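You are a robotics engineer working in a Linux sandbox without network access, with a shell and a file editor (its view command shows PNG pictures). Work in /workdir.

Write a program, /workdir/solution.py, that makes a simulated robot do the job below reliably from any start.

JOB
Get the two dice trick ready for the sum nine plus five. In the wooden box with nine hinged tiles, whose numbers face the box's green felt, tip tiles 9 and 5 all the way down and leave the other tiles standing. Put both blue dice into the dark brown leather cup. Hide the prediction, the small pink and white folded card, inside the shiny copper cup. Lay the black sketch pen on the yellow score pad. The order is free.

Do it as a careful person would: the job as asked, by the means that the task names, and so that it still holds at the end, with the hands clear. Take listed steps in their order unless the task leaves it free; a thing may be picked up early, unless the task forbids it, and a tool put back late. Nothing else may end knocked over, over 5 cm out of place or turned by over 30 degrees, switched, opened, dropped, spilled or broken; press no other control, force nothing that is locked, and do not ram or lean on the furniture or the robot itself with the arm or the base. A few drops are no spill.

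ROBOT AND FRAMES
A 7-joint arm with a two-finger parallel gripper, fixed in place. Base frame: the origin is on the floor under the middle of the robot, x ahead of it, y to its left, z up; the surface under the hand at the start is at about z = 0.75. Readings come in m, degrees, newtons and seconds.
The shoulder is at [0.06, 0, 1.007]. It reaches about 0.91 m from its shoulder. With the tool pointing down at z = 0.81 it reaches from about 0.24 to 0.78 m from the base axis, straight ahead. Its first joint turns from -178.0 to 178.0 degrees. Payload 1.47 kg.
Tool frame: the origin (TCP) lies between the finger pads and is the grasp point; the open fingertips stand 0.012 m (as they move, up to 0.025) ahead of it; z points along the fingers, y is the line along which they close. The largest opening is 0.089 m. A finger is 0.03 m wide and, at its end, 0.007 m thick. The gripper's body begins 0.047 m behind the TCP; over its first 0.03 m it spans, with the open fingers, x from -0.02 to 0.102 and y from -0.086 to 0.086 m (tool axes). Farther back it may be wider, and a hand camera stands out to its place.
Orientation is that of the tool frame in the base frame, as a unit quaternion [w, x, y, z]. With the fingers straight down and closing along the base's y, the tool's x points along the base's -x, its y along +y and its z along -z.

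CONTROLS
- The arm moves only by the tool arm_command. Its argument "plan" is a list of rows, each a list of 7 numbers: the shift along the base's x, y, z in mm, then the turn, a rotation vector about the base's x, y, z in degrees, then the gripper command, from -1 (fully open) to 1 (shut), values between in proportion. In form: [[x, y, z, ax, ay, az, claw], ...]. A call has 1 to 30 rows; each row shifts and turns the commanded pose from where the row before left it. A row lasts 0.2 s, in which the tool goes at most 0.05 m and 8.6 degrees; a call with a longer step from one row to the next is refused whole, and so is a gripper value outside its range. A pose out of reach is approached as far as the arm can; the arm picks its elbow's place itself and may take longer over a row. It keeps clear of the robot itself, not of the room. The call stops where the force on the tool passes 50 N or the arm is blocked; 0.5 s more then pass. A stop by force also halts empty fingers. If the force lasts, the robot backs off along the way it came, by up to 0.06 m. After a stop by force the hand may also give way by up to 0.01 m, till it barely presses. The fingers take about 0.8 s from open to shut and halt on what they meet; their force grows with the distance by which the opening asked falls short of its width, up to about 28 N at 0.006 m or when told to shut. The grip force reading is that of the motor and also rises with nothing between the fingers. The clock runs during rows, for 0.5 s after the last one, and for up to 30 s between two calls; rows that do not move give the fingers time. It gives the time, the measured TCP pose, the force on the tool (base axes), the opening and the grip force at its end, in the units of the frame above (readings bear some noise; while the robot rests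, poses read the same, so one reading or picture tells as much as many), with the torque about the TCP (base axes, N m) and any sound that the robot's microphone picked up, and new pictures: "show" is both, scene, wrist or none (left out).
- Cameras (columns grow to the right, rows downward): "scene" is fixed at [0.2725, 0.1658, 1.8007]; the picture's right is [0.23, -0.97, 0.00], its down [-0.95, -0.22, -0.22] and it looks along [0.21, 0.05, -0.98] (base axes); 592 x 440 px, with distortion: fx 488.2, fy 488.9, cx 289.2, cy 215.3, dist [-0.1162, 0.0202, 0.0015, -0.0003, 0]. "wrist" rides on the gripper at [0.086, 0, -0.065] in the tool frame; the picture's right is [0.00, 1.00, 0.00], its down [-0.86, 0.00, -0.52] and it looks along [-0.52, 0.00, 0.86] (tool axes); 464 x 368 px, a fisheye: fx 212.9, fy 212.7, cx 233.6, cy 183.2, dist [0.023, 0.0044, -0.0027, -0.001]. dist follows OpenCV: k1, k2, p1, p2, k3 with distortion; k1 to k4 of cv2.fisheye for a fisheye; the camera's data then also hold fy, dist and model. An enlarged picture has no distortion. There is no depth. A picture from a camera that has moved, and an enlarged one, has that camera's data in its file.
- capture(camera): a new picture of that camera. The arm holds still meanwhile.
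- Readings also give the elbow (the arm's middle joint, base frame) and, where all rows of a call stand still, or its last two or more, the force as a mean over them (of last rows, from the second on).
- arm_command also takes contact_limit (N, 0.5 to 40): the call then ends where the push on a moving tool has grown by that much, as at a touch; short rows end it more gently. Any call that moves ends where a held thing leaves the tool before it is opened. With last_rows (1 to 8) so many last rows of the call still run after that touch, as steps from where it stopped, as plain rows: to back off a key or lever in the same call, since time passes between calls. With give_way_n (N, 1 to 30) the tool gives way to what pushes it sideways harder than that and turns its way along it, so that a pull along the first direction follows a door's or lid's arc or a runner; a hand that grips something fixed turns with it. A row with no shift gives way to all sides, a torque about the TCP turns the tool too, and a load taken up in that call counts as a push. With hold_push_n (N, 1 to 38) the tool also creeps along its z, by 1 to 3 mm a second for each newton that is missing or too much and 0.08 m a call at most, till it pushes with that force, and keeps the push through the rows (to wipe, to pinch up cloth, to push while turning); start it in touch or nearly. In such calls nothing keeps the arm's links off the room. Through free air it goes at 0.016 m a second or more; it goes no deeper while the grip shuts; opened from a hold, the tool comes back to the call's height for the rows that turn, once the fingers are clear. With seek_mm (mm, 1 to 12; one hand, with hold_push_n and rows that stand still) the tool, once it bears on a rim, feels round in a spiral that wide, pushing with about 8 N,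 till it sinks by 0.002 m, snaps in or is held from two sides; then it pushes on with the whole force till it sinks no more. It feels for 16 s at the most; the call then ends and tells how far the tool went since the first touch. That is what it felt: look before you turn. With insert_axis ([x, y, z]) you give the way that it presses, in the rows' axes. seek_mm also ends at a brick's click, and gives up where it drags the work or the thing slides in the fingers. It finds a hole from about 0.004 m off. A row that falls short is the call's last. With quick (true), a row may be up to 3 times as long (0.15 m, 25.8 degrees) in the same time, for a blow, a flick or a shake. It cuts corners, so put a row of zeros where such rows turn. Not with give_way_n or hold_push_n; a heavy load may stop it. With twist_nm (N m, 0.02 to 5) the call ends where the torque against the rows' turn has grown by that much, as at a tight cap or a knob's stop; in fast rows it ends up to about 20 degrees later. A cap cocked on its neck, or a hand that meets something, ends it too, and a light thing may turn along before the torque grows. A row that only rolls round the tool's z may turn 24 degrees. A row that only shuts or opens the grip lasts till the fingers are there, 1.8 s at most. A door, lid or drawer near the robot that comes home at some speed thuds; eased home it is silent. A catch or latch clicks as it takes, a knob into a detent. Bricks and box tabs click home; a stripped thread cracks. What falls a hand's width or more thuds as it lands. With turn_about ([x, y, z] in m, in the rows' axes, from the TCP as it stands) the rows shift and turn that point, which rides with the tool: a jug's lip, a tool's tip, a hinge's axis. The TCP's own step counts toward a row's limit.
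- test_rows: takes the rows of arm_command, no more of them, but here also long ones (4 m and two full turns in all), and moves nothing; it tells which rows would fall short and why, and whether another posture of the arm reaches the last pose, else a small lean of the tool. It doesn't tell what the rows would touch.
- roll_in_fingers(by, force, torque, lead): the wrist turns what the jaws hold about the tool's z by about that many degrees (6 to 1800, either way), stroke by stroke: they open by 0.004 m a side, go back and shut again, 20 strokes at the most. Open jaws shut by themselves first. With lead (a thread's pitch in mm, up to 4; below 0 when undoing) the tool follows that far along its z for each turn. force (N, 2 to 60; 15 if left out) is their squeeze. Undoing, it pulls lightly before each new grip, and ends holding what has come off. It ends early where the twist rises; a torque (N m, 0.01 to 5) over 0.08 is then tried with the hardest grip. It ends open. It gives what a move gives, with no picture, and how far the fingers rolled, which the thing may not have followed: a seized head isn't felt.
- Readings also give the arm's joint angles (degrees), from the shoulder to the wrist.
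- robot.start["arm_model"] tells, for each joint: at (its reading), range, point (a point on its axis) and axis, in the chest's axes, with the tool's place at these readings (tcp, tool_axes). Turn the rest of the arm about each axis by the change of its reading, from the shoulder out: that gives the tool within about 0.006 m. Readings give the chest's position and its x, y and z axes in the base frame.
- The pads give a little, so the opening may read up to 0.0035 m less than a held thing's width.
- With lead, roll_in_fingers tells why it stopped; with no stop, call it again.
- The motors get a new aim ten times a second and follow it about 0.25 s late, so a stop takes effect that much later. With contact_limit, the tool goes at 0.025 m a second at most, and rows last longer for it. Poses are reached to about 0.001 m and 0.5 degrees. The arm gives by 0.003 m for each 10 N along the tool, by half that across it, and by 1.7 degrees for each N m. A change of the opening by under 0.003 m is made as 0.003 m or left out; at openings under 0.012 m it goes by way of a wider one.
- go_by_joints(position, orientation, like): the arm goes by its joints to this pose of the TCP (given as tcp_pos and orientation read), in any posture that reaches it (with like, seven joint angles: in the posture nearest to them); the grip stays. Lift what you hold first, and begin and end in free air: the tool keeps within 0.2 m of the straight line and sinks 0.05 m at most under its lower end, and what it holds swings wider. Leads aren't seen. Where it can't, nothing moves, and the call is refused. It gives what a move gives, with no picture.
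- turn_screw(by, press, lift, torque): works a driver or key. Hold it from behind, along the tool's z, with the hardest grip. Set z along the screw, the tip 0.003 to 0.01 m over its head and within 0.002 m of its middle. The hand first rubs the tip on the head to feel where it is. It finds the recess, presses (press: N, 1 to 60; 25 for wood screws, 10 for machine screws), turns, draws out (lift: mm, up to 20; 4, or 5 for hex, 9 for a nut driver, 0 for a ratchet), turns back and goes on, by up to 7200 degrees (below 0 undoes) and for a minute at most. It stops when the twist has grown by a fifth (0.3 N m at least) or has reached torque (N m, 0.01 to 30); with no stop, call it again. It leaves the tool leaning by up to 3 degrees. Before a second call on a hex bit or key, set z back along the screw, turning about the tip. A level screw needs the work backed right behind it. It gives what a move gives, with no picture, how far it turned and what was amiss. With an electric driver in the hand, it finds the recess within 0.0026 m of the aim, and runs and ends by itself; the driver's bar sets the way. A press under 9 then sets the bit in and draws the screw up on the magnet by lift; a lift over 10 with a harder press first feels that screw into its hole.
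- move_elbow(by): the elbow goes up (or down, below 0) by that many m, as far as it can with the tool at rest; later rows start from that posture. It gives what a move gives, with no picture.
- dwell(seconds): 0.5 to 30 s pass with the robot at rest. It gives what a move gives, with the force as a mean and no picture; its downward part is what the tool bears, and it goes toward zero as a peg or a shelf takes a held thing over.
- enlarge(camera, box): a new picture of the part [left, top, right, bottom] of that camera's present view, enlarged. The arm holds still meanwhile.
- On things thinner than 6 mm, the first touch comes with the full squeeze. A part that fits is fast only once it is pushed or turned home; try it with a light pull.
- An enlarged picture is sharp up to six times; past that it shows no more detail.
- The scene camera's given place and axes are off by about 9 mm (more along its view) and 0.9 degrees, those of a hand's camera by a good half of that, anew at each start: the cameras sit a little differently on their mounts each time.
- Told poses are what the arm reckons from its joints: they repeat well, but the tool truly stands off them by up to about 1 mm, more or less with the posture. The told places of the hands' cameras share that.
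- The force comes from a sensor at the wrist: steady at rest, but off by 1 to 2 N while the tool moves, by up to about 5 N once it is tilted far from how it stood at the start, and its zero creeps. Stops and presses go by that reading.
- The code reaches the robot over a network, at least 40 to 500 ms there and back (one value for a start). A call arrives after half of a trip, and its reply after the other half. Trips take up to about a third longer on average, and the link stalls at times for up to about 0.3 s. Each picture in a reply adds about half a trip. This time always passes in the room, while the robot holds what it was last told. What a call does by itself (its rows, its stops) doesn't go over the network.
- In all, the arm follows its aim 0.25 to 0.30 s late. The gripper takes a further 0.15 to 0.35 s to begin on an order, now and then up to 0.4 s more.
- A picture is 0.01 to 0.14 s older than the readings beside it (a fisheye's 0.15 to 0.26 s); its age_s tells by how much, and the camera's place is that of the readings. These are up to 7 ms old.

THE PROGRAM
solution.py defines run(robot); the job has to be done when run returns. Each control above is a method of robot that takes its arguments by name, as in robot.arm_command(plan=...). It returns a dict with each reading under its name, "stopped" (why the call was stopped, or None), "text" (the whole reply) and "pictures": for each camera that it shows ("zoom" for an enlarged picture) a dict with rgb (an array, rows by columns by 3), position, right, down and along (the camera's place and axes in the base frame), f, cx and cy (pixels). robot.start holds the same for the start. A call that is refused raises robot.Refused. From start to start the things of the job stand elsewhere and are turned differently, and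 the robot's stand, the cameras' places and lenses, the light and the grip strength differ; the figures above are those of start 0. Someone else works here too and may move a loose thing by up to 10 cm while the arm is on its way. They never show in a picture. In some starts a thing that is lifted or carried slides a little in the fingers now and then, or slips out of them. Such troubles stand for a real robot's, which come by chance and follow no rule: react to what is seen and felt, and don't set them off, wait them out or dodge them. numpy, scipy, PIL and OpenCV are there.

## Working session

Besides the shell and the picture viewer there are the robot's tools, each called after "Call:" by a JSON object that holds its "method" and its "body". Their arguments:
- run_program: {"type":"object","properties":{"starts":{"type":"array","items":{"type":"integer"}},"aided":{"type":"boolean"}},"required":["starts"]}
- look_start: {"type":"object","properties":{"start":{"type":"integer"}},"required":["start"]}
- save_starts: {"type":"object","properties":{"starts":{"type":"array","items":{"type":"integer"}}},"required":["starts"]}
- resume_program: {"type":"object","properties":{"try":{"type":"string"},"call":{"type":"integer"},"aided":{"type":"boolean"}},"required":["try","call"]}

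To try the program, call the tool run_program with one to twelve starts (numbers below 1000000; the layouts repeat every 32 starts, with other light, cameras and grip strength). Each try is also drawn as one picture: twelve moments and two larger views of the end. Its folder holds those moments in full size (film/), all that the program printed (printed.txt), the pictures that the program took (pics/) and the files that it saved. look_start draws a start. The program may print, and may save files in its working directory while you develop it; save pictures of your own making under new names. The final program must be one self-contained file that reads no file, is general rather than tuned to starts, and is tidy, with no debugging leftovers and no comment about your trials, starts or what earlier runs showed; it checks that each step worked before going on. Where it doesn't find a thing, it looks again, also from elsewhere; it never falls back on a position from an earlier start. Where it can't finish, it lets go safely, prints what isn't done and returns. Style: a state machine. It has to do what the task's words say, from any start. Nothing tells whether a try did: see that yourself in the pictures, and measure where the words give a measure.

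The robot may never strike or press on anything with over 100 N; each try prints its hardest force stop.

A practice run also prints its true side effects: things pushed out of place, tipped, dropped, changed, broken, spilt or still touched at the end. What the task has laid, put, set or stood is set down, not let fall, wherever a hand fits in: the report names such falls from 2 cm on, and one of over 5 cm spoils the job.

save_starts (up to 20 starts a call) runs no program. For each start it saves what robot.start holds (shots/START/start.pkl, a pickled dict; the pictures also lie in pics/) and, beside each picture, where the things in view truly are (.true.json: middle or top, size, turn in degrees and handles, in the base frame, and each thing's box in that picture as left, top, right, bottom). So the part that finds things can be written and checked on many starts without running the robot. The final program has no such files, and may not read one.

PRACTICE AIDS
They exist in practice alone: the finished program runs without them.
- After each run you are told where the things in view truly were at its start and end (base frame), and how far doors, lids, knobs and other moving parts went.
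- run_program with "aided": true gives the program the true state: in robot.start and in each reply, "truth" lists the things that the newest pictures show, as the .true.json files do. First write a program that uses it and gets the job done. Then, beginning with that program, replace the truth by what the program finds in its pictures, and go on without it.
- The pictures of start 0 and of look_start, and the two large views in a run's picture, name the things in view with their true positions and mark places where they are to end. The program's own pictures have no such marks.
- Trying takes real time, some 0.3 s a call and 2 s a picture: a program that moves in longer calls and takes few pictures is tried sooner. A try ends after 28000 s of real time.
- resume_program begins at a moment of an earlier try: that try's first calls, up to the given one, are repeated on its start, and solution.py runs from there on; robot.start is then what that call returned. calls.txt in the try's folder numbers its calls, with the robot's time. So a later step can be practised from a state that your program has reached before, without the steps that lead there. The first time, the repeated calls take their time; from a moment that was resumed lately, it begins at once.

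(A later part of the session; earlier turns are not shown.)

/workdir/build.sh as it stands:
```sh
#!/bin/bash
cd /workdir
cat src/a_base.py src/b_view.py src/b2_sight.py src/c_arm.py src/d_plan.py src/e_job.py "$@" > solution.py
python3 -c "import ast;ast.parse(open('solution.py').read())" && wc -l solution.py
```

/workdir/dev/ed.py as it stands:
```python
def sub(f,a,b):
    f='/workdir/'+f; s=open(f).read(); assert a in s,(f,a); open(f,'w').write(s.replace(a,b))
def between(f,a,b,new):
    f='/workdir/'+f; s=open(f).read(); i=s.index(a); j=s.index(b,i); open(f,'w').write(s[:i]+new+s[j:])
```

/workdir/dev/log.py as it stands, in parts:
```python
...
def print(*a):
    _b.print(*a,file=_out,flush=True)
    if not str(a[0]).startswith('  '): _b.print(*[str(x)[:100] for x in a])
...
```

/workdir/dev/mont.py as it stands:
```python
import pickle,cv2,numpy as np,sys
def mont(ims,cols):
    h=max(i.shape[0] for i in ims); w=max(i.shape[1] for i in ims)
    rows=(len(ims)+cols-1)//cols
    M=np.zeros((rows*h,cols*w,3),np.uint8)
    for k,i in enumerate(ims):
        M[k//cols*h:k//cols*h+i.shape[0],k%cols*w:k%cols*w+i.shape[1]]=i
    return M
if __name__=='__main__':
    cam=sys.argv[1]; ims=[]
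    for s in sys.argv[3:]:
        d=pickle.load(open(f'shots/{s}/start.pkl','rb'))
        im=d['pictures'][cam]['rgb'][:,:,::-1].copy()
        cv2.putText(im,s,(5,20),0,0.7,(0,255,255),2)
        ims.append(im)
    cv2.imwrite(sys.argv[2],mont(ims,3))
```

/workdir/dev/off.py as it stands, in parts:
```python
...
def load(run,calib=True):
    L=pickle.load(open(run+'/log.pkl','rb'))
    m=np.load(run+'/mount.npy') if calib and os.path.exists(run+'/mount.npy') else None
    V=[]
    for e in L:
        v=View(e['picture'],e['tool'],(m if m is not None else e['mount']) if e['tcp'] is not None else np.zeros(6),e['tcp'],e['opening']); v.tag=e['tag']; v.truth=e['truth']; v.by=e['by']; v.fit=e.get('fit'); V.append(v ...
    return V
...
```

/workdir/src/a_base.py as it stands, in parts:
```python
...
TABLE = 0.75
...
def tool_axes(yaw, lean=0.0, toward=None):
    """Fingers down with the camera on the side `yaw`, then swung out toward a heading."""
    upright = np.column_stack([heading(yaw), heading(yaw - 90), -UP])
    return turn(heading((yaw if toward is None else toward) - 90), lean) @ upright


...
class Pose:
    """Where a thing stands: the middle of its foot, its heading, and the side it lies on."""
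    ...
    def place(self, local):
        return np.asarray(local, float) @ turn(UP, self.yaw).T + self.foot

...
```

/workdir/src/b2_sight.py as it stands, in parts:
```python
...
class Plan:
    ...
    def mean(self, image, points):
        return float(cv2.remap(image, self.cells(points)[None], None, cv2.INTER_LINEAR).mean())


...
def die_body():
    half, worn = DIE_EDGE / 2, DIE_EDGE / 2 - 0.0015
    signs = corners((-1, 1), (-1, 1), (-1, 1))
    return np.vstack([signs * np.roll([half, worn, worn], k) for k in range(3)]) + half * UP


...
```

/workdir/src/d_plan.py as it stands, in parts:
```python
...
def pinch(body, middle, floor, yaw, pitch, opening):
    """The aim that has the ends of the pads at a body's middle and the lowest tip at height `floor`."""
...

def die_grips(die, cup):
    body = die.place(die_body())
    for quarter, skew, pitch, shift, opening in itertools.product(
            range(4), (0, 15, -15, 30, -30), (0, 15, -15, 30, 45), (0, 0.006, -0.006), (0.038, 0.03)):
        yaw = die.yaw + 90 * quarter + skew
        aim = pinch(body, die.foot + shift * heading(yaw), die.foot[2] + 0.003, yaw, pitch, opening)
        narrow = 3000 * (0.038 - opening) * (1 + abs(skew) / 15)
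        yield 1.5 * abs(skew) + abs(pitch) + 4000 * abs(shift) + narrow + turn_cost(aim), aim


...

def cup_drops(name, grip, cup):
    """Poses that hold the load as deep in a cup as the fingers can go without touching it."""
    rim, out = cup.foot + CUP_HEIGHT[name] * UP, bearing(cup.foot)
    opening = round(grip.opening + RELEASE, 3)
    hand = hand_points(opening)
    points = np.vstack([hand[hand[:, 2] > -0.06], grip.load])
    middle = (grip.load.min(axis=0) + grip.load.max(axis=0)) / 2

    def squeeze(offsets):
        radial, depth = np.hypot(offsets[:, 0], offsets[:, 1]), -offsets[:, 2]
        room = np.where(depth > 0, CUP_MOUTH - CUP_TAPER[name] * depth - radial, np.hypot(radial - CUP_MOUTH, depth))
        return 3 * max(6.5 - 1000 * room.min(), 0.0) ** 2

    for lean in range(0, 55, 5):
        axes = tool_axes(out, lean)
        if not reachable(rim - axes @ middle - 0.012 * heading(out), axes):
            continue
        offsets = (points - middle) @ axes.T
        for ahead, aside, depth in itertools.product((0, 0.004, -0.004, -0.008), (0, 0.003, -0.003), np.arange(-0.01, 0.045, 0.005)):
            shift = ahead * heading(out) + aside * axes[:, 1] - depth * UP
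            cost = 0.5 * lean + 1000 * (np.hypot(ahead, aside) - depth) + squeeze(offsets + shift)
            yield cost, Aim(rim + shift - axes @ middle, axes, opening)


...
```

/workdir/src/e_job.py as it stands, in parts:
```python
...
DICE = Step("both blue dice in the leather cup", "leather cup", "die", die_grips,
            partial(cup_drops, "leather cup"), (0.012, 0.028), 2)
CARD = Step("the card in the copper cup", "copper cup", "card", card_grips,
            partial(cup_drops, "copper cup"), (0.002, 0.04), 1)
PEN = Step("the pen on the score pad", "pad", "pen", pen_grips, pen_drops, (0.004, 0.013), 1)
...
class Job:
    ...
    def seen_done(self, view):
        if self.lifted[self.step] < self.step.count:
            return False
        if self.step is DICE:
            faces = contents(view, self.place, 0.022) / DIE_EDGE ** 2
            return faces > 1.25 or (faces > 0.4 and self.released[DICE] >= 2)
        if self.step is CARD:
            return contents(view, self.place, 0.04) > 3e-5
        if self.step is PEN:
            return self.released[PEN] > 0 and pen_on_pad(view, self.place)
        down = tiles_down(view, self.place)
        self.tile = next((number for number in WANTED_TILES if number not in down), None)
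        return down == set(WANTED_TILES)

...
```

View /workdir/tmp/a.png

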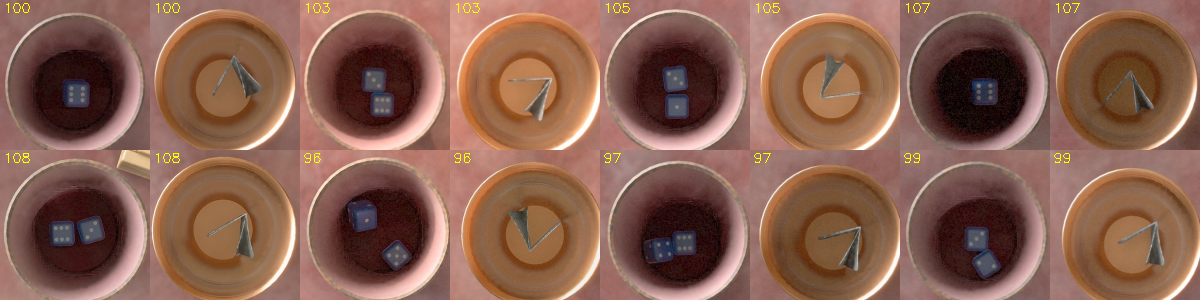

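```bash
cd /workdir/dev; python3 - <<'E'
from ed import *
J='src/e_job.py'; P='src/d_plan.py'
sub(J,"0.04) > 3e-5","0.04) > 1.5e-5")
sub(P,"def cup_drops(name, grip, cup):","def cup_drops(name, least_lean, grip, cup):")
sub(P,"    for lean in range(0, 55, 5):\n        axes = tool_axes(out, lean)","    for lean in range(least_lean, 55, 5):\n        axes = tool_axes(out, lean)")
sub(P,'without touching it."""','without touching it.\n    With some lean, a die lands on an edge and so does not stay on top of the other."""')
sub(J,'partial(cup_drops, "leather cup")','partial(cup_drops, "leather cup", 15)')
sub(J,'partial(cup_drops, "copper cup")','partial(cup_drops, "copper cup", 0)')
E
grep -n "drops" t_plan.py; python3 t_plan.py 2>&1 | tail -34 | cut -c1-200; cd ..; ./build.sh dev/log.py
```

```text
26:            c2,b=cheapest(st.drops(a,place))
[True, True, True, True, True, True, True, True, True, True, True, True, True, True, True, True, True, True, True]
0 die c54 l0 cl9 > c32 l15 z0.866 | die c2 l0 cl51 > c32 l15 z0.866 | card c1 l0 cl18 > c13 l5 z0.864 | pen c5 l0 cl99 > c1 l0 z0.784 | tiles [1.2666433562497081, 1.1510299993811697] 0.6s
1 die c1 l0 cl30 > c32 l15 z0.866 | die c1 l0 cl73 > c32 l15 z0.866 | card c1 l0 cl47 > c32 l35 z0.860 | pen c6 l0 cl99 > c2 l0 z0.784 | tiles [1.2666433562497081, 1.15102999938117] 0.5s
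2 die c1 l0 cl17 > c32 l15 z0.866 | die c1 l0 cl67 > c32 l15 z0.866 | card c2 l0 cl58 > c35 l40 z0.858 | pen c8 l0 cl60 > c2 l0 z0.784 | tiles [1.2666433562497084, 1.1510299993811697] 0.5s
3 die c9 l0 cl9 > c32 l15 z0.866 | die c2 l0 cl16 > c32 l15 z0.866 | card c0 l0 cl45 > c28 l30 z0.861 | pen c19 l10 cl41 > c0 l10 z0.786 | tiles [1.2666433562497081, 1.15102999938117] 0.5s
4 die c18 l0 cl8 > c32 l15 z0.866 | die c1 l0 cl48 > c32 l15 z0.866 | card c3 l0 cl27 > c26 l25 z0.862 | pen c5 l0 cl48 > c2 l0 z0.784 | tiles [1.2666433562497081, 1.15102999938117] 0.5s
5 die c1 l0 cl17 > c32 l15 z0.866 | die c1 l0 cl19 > c32 l15 z0.866 | card c3 l0 cl99 > c21 l20 z0.862 | pen c14 l0 cl18 > c10 l6 z0.784 | tiles [1.2666433562497081, 1.15102999938117] 0.5s
6 die c4 l0 cl18 > c32 l15 z0.866 | die c64 l0 cl9 > c32 l15 z0.866 | card c2 l0 cl18 > c32 l35 z0.860 | pen c7 l0 cl99 > c2 l0 z0.784 | tiles [1.2666433562497081, 1.1510299993811697] 0.5s
7 die c83 l15 cl6 > c18 l15 z0.870 | die c1 l0 cl99 > c32 l15 z0.866 | card c6 l0 cl11 > c32 l35 z0.860 | pen c7 l0 cl99 > c3 l0 z0.784 | tiles [1.2666433562497081, 1.15102999938117] 0.6s
8 die c1 l0 cl36 > c32 l15 z0.866 | die c0 l0 cl55 > c32 l15 z0.866 | card c3 l0 cl55 > c30 l30 z0.861 | pen c57 l30 cl39 > c8 l30 z0.788 | tiles [1.266643356249707, 1.15102999938117] 0.5s
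9 die c6 l0 cl19 > c32 l15 z0.866 | die c2 l0 cl99 > c32 l15 z0.866 | card c0 l0 cl18 > c13 l5 z0.864 | pen c4 l0 cl99 > c1 l0 z0.784 | tiles [1.2666433562497081, 1.15102999938117] 0.5s
10 die c1 l0 cl12 > c32 l15 z0.866 | die c1 l0 cl19 > c32 l15 z0.866 | card c158 l0 cl4 > c305 l30 z0.857 | pen c15 l0 cl99 > c11 l6 z0.784 | tiles [1.2666433562497084, 1.1510299993811692] 0.6s
11 die c0 l0 cl15 > c32 l15 z0.866 | die c0 l0 cl99 > c32 l15 z0.866 | card c5 l0 cl35 > c19 l15 z0.863 | pen c51 l0 cl11 > c2 l0 z0.784 | tiles [1.2666433562497081, 1.15102999938117] 0.5s
12 die c1 l0 cl27 > c32 l15 z0.866 | die c2 l0 cl42 > c32 l15 z0.866 | card c2 l0 cl18 > c32 l35 z0.860 | pen c7 l0 cl18 > c3 l0 z0.784 | tiles [1.2666433562497081, 1.15102999938117] 0.5s
13 die c42 l30 cl9 > c18 l15 z0.872 | die c1 l0 cl27 > c32 l15 z0.866 | card c4 l0 cl27 > c21 l20 z0.862 | pen c5 l0 cl46 > c1 l0 z0.784 | tiles [1.266643356249707, 1.15102999938117] 0.5s
14 die c1 l0 cl18 > c32 l15 z0.866 | die c1 l0 cl32 > c32 l15 z0.866 | card c2 l0 cl40 > c26 l25 z0.862 | pen c6 l0 cl99 > c2 l0 z0.784 | tiles [1.2666433562497081, 1.15102999938117] 0.5s
15 die c0 l0 cl39 > c32 l15 z0.866 | die c2 l0 cl30 > c32 l15 z0.866 | card c0 l0 cl99 > c32 l35 z0.860 | pen c44 l0 cl99 > c40 l24 z0.782 | tiles [1.266643356249707, 1.15102999938117] 0.5s
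16 die c9 l0 cl9 > c32 l15 z0.866 | die c56 l0 cl9 > c32 l15 z0.866 | card c1 l0 cl99 > c17 l10 z0.863 | pen c7 l0 cl74 > c3 l0 z0.784 | tiles [1.2666433562497081, 1.15102999938117] 0.6s
17 die c7 l0 cl15 > c32 l15 z0.866 | die c4 l0 cl18 > c32 l15 z0.866 | card c2 l0 cl26 > c9 l0 z0.859 | pen c6 l0 cl99 > c2 l0 z0.784 | tiles [1.2666433562497081, 1.15102999938117] 0.5s
18 die c1 l0 cl48 > c32 l15 z0.866 | die c0 l0 cl99 > c32 l15 z0.866 | card c4 l0 cl39 > c9 l0 z0.859 | pen c7 l0 cl99 > c3 l0 z0.784 | tiles [1.2666433562497081, 1.15102999938117] 0.5s
19 die c2 l0 cl20 > c32 l15 z0.866 | die c2 l0 cl69 > c32 l15 z0.866 | card c25 l0 cl10 > c10 l0 z0.864 | pen c6 l0 cl99 > c1 l0 z0.784 | tiles [1.2666433562497081, 1.1510299993811697] 0.5s
20 die c0 l0 cl22 > c32 l15 z0.866 | die c2 l0 cl25 > c32 l15 z0.866 | card c0 l0 cl48 > c32 l35 z0.860 | pen c25 l0 cl59 > c21 l12 z0.784 | tiles [1.266643356249707, 1.15102999938117] 0.5s
21 die c2 l0 cl18 > c32 l15 z0.866 | die c51 l0 cl8 > c32 l15 z0.866 | card c3 l0 cl59 > c26 l25 z0.862 | pen c24 l0 cl46 > c21 l12 z0.784 | tiles [1.2666433562497081, 1.1510299993811695] 0.5s
22 die c51 l0 cl10 > c32 l15 z0.866 | die c1 l0 cl29 > c32 l15 z0.866 | card c1 l0 cl11 > c9 l0 z0.859 | pen c6 l0 cl99 > c2 l0 z0.784 | tiles [1.2666433562497081, 1.15102999938117] 0.6s
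23 die c6 l0 cl17 > c32 l15 z0.866 | die c14 l0 cl9 > c32 l15 z0.866 | card c1 l0 cl18 > c27 l25 z0.862 | pen c4 l0 cl43 > c0 l0 z0.784 | tiles [1.2666433562497084, 1.1510299993811697] 0.5s
24 die c1 l0 cl16 > c32 l15 z0.866 | die c1 l0 cl38 > c32 l15 z0.866 | card c1 l0 cl18 > c13 l5 z0.864 | pen c4 l0 cl99 > c0 l0 z0.784 | tiles [1.2666433562497081, 1.15102999938117] 0.5s
25 die c10 l0 cl9 > c32 l15 z0.866 | die c1 l0 cl39 > c32 l15 z0.866 | card c0 l0 cl18 > c40 l40 z0.858 | pen c5 l0 cl99 > c1 l0 z0.784 | tiles [1.2666433562497081, 1.1510299993811697] 0.5s
26 die c1 l0 cl58 > c32 l15 z0.866 | die c4 l0 cl15 > c32 l15 z0.866 | card c4 l0 cl17 > c17 l10 z0.863 | pen c5 l0 cl99 > c1 l0 z0.784 | tiles [1.2666433562497084, 1.1510299993811697] 0.5s
27 die c2 l0 cl15 > c32 l15 z0.866 | die c2 l0 cl36 > c32 l15 z0.866 | card c4 l0 cl99 > c24 l20 z0.862 | pen c43 l20 cl12 > c9 l20 z0.788 | tiles [1.2666433562497081, 1.1510299993811697] 0.5s
28 die c2 l0 cl46 > c32 l15 z0.866 | die c1 l0 cl22 > c32 l15 z0.866 | card c3 l0 cl18 > c24 l20 z0.862 | pen c4 l0 cl25 > c1 l0 z0.784 | tiles [1.2666433562497081, 1.15102999938117] 0.5s
29 die c10 l0 cl9 > c32 l15 z0.866 | die c0 l0 cl39 > c32 l15 z0.866 | card c2 l0 cl99 > c21 l20 z0.862 | pen c50 l30 cl99 > c1 l30 z0.788 | tiles [1.266643356249707, 1.15102999938117] 0.5s
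30 die c2 l0 cl21 > c32 l15 z0.866 | die c1 l0 cl32 > c32 l15 z0.866 | card c0 l0 cl47 > c13 l5 z0.864 | pen c5 l0 cl99 > c0 l0 z0.784 | tiles [1.2666433562497081, 1.1510299993811697] 0.5s
31 die c1 l0 cl27 > c32 l15 z0.866 | die c1 l0 cl67 > c32 l15 z0.866 | card c2 l0 cl27 > c28 l30 z0.861 | pen c14 l0 cl44 > c10 l6 z0.784 | tiles [1.2666433562497084, 1.1510299993811692] 0.5s
1457 solution.py
```

```bash
cd /workdir/dev; python3 - <<'E'
from ed import *
J='src/e_job.py'; P='src/d_plan.py'
sub(P,"def cup_drops(name, least_lean, grip, cup):","def cup_drops(name, grip, cup):")
sub(P,"range(least_lean, 55, 5)","range(0, 55, 5)")
sub(P,'without touching it.\n    With some lean, a die lands on an edge and so does not stay on top of the other."""','without touching it."""')
sub(J,'partial(cup_drops, "leather cup", 15)','partial(cup_drops, "leather cup")')
sub(J,'partial(cup_drops, "copper cup", 0)','partial(cup_drops, "copper cup")')
sub(P,"def die_grips(die, cup):\n",'def die_grips(die, cup):\n    """A die that is held with some pitch lands on an edge, and so does not stay on top of the other."""\n')
sub(P,"1.5 * abs(skew) + abs(pitch) +","1.5 * abs(skew) + abs(pitch - 15) +")
E
python3 t_plan.py 2>&1 | tail -32 | cut -d'|' -f1,2 | paste - - | cut -c1-170; cd ..; ./build.sh dev/log.py
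```

```text
0 die c45 l15 cl12 > c10 l0 z0.870 | die c2 l15 cl54 > c10 l0 z0.870 	1 die c1 l15 cl28 > c10 l0 z0.870 | die c1 l15 cl73 > c10 l0 z0.870 
2 die c16 l0 cl17 > c10 l0 z0.867 | die c1 l15 cl61 > c10 l0 z0.870 	3 die c0 l15 cl19 > c10 l0 z0.870 | die c2 l15 cl15 > c10 l0 z0.870 
4 die c27 l15 cl7 > c10 l0 z0.870 | die c1 l15 cl60 > c10 l0 z0.870 	5 die c5 l15 cl21 > c10 l0 z0.870 | die c1 l15 cl27 > c10 l0 z0.870 
6 die c0 l15 cl31 > c10 l0 z0.870 | die c74 l15 cl13 > c7 l0 z0.867 	7 die c68 l15 cl6 > c10 l0 z0.870 | die c2 l15 cl99 > c10 l0 z0.870 
8 die c1 l15 cl34 > c10 l0 z0.870 | die c0 l15 cl76 > c10 l0 z0.870 	9 die c18 l30 cl25 > c8 l5 z0.866 | die c2 l15 cl99 > c10 l0 z0.870 
10 die c1 l15 cl13 > c10 l0 z0.870 | die c1 l15 cl19 > c10 l0 z0.870 	11 die c0 l15 cl15 > c10 l0 z0.870 | die c0 l15 cl99 > c10 l0 z0.870 
12 die c1 l15 cl33 > c10 l0 z0.870 | die c2 l15 cl39 > c10 l0 z0.870 	13 die c27 l30 cl9 > c8 l5 z0.866 | die c1 l15 cl38 > c10 l0 z0.870 
14 die c1 l15 cl23 > c10 l0 z0.870 | die c1 l15 cl40 > c10 l0 z0.870 	15 die c0 l15 cl64 > c10 l0 z0.870 | die c2 l15 cl15 > c10 l0 z0.870 
16 die c0 l15 cl29 > c10 l0 z0.870 | die c46 l15 cl11 > c10 l0 z0.870 	17 die c2 l15 cl15 > c10 l0 z0.870 | die c1 l15 cl30 > c10 l0 z0.870 
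18 die c1 l15 cl53 > c10 l0 z0.870 | die c4 l15 cl99 > c10 l0 z0.870 	19 die c2 l15 cl38 > c10 l0 z0.870 | die c2 l15 cl84 > c10 l0 z0.870 
20 die c0 l15 cl22 > c10 l0 z0.870 | die c2 l15 cl23 > c10 l0 z0.870 	21 die c2 l15 cl21 > c10 l0 z0.870 | die c36 l15 cl8 > c10 l0 z0.870 
22 die c66 l0 cl10 > c10 l0 z0.867 | die c4 l15 cl12 > c10 l0 z0.870 	23 die c18 l30 cl20 > c8 l5 z0.866 | die c26 l15 cl8 > c10 l0 z0.870 
24 die c1 l15 cl16 > c10 l0 z0.870 | die c1 l15 cl39 > c10 l0 z0.870 	25 die c1 l15 cl25 > c10 l0 z0.870 | die c1 l15 cl50 > c10 l0 z0.870 
26 die c1 l15 cl48 > c10 l0 z0.870 | die c1 l15 cl31 > c10 l0 z0.870 	27 die c2 l15 cl16 > c10 l0 z0.870 | die c2 l15 cl34 > c10 l0 z0.870 
28 die c2 l15 cl53 > c10 l0 z0.870 | die c4 l15 cl31 > c10 l0 z0.870 	29 die c1 l15 cl29 > c10 l0 z0.870 | die c0 l15 cl29 > c10 l0 z0.870 
30 die c2 l15 cl19 > c10 l0 z0.870 | die c1 l15 cl45 > c10 l0 z0.870 	31 die c1 l15 cl32 > c10 l0 z0.870 | die c1 l15 cl87 > c10 l0 z0.870 
1457 solution.py
```

```bash
cd /workdir/dev; sed -n 22,28p t_plan.py; cat > t4.py <<'E'
from off import *
die=Pose(np.array([0.4,0.2,TABLE]),20); cup=Pose(np.array([0.25,0.55,TABLE]))
for pitch in(0,15,30):
    g=replace(pinch(die.place(die_body()),die.foot,TABLE+0.003,20,pitch,0.038),opening=0.018)
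    print('pitch',pitch,'load',np.round(1000*g.load.mean(0),1))
    best={}
    for c,a in cup_drops('leather cup',g,cup):
        l=round(np.degrees(np.arccos(min(1,-a.axes[2,2]))))
        if c<best.get(l,(1e9,))[0]: best[l]=(round(c),np.round(1000*(a.position+a.axes@g.load.mean(0)-cup.foot)))
    print({k:v for k,v in best.items() if k<=20})
E
python3 t4.py
```

```text
            place=sc.leads[st.place][0]; sol=[x for x in sc.solids(pose) if x.clearance([pose.foot])<0.15]
            c,a=cheapest(st.grips(pose,place),partial(crowding,sol))
            if a is None: o.append(st.thing+' NONE'); continue
            cl=min([x.clearance(a.hand()) for x in sol]+[.099]); sc.leads[st.thing].remove(pose)
            c2,b=cheapest(st.drops(a,place))
            o.append(f"{st.thing} c{c:.0f} l{lean(a):.0f} cl{1000*cl:.0f} > "+(f"c{c2:.0f} l{lean(b):.0f} z{b.position[2]:.3f} |" if b else 'NONE'))
    o.append('tiles '+str([cheapest(tile_strokes(sc.leads['box'][0],n))[0] for n in (9,5)]))
pitch 0 load [ 0.  0. 19.]
{0: (-15, array([ 0.,  0., 58.])), 5: (-6, array([ 0.,  0., 58.])), 10: (4, array([ 1.,  4., 83.])), 15: (5, array([ 1.,  4., 68.])), 20: (9, array([ 1.,  4., 83.]))}
pitch 15 load [-2.6 -0.  22.1]
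{0: (-5, array([ 0.,  0., 83.])), 5: (-5, array([ 0.,  0., 78.])), 10: (-9, array([ 0.,  0., 63.])), 15: (1, array([ 0.,  0., 78.])), 20: (5, array([ 1.,  4., 78.]))}
pitch 30 load [-6.6  0.  22.9]
{0: (-4, array([-0.,  0., 83.])), 5: (-3, array([-1., -4., 78.])), 10: (-5, array([-1., -4., 63.])), 15: (-2, array([ 0.,  0., 78.])), 20: (-4, array([ 0.,  0., 73.]))}
```

```bash
cd /workdir/dev; python3 - <<'E'
from ed import *
P='src/d_plan.py'
sub(P,"""        for ahead, aside, depth in itertools.product((0, 0.004, -0.004, -0.008), (0, 0.003, -0.003), np.arange(-0.01, 0.045, 0.005)):
""","""        for ahead, aside, depth in itertools.product(
                np.arange(-0.009, 0.005, 0.0015), (0, 0.003, -0.003), np.arange(-0.01, 0.045, 0.005)):
""")
sub('dev/t_plan.py',"st.drops(a,place)","st.drops(replace(a,opening={'die':.018,'card':.012,'pen':.008}[st.thing]),place)")
E
python3 t4.py
```

```text
pitch 0 load [ 0.  0. 19.]
{0: (-15, array([ 0.,  0., 58.])), 5: (-7, array([ 0.,  1., 58.])), 10: (0, array([ 0.,  1., 68.])), 15: (3, array([ 1.,  3., 78.])), 20: (8, array([ 1.,  4., 78.]))}
pitch 15 load [-2.6 -0.  22.1]
{0: (-12, array([-1., -3., 53.])), 5: (-13, array([-0., -1., 58.])), 10: (-9, array([ 0.,  0., 63.])), 15: (-2, array([ 0.,  1., 73.])), 20: (3, array([ 1.,  3., 73.]))}
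pitch 30 load [-6.6  0.  22.9]
{0: (-9, array([-2., -6., 53.])), 5: (-6, array([-1., -4., 53.])), 10: (-5, array([-1., -3., 58.])), 15: (-4, array([-0., -1., 63.])), 20: (-4, array([ 0.,  0., 73.]))}
```

```bash
cd /workdir; ./build.sh dev/log.py
```

```text
1458 solution.py
```

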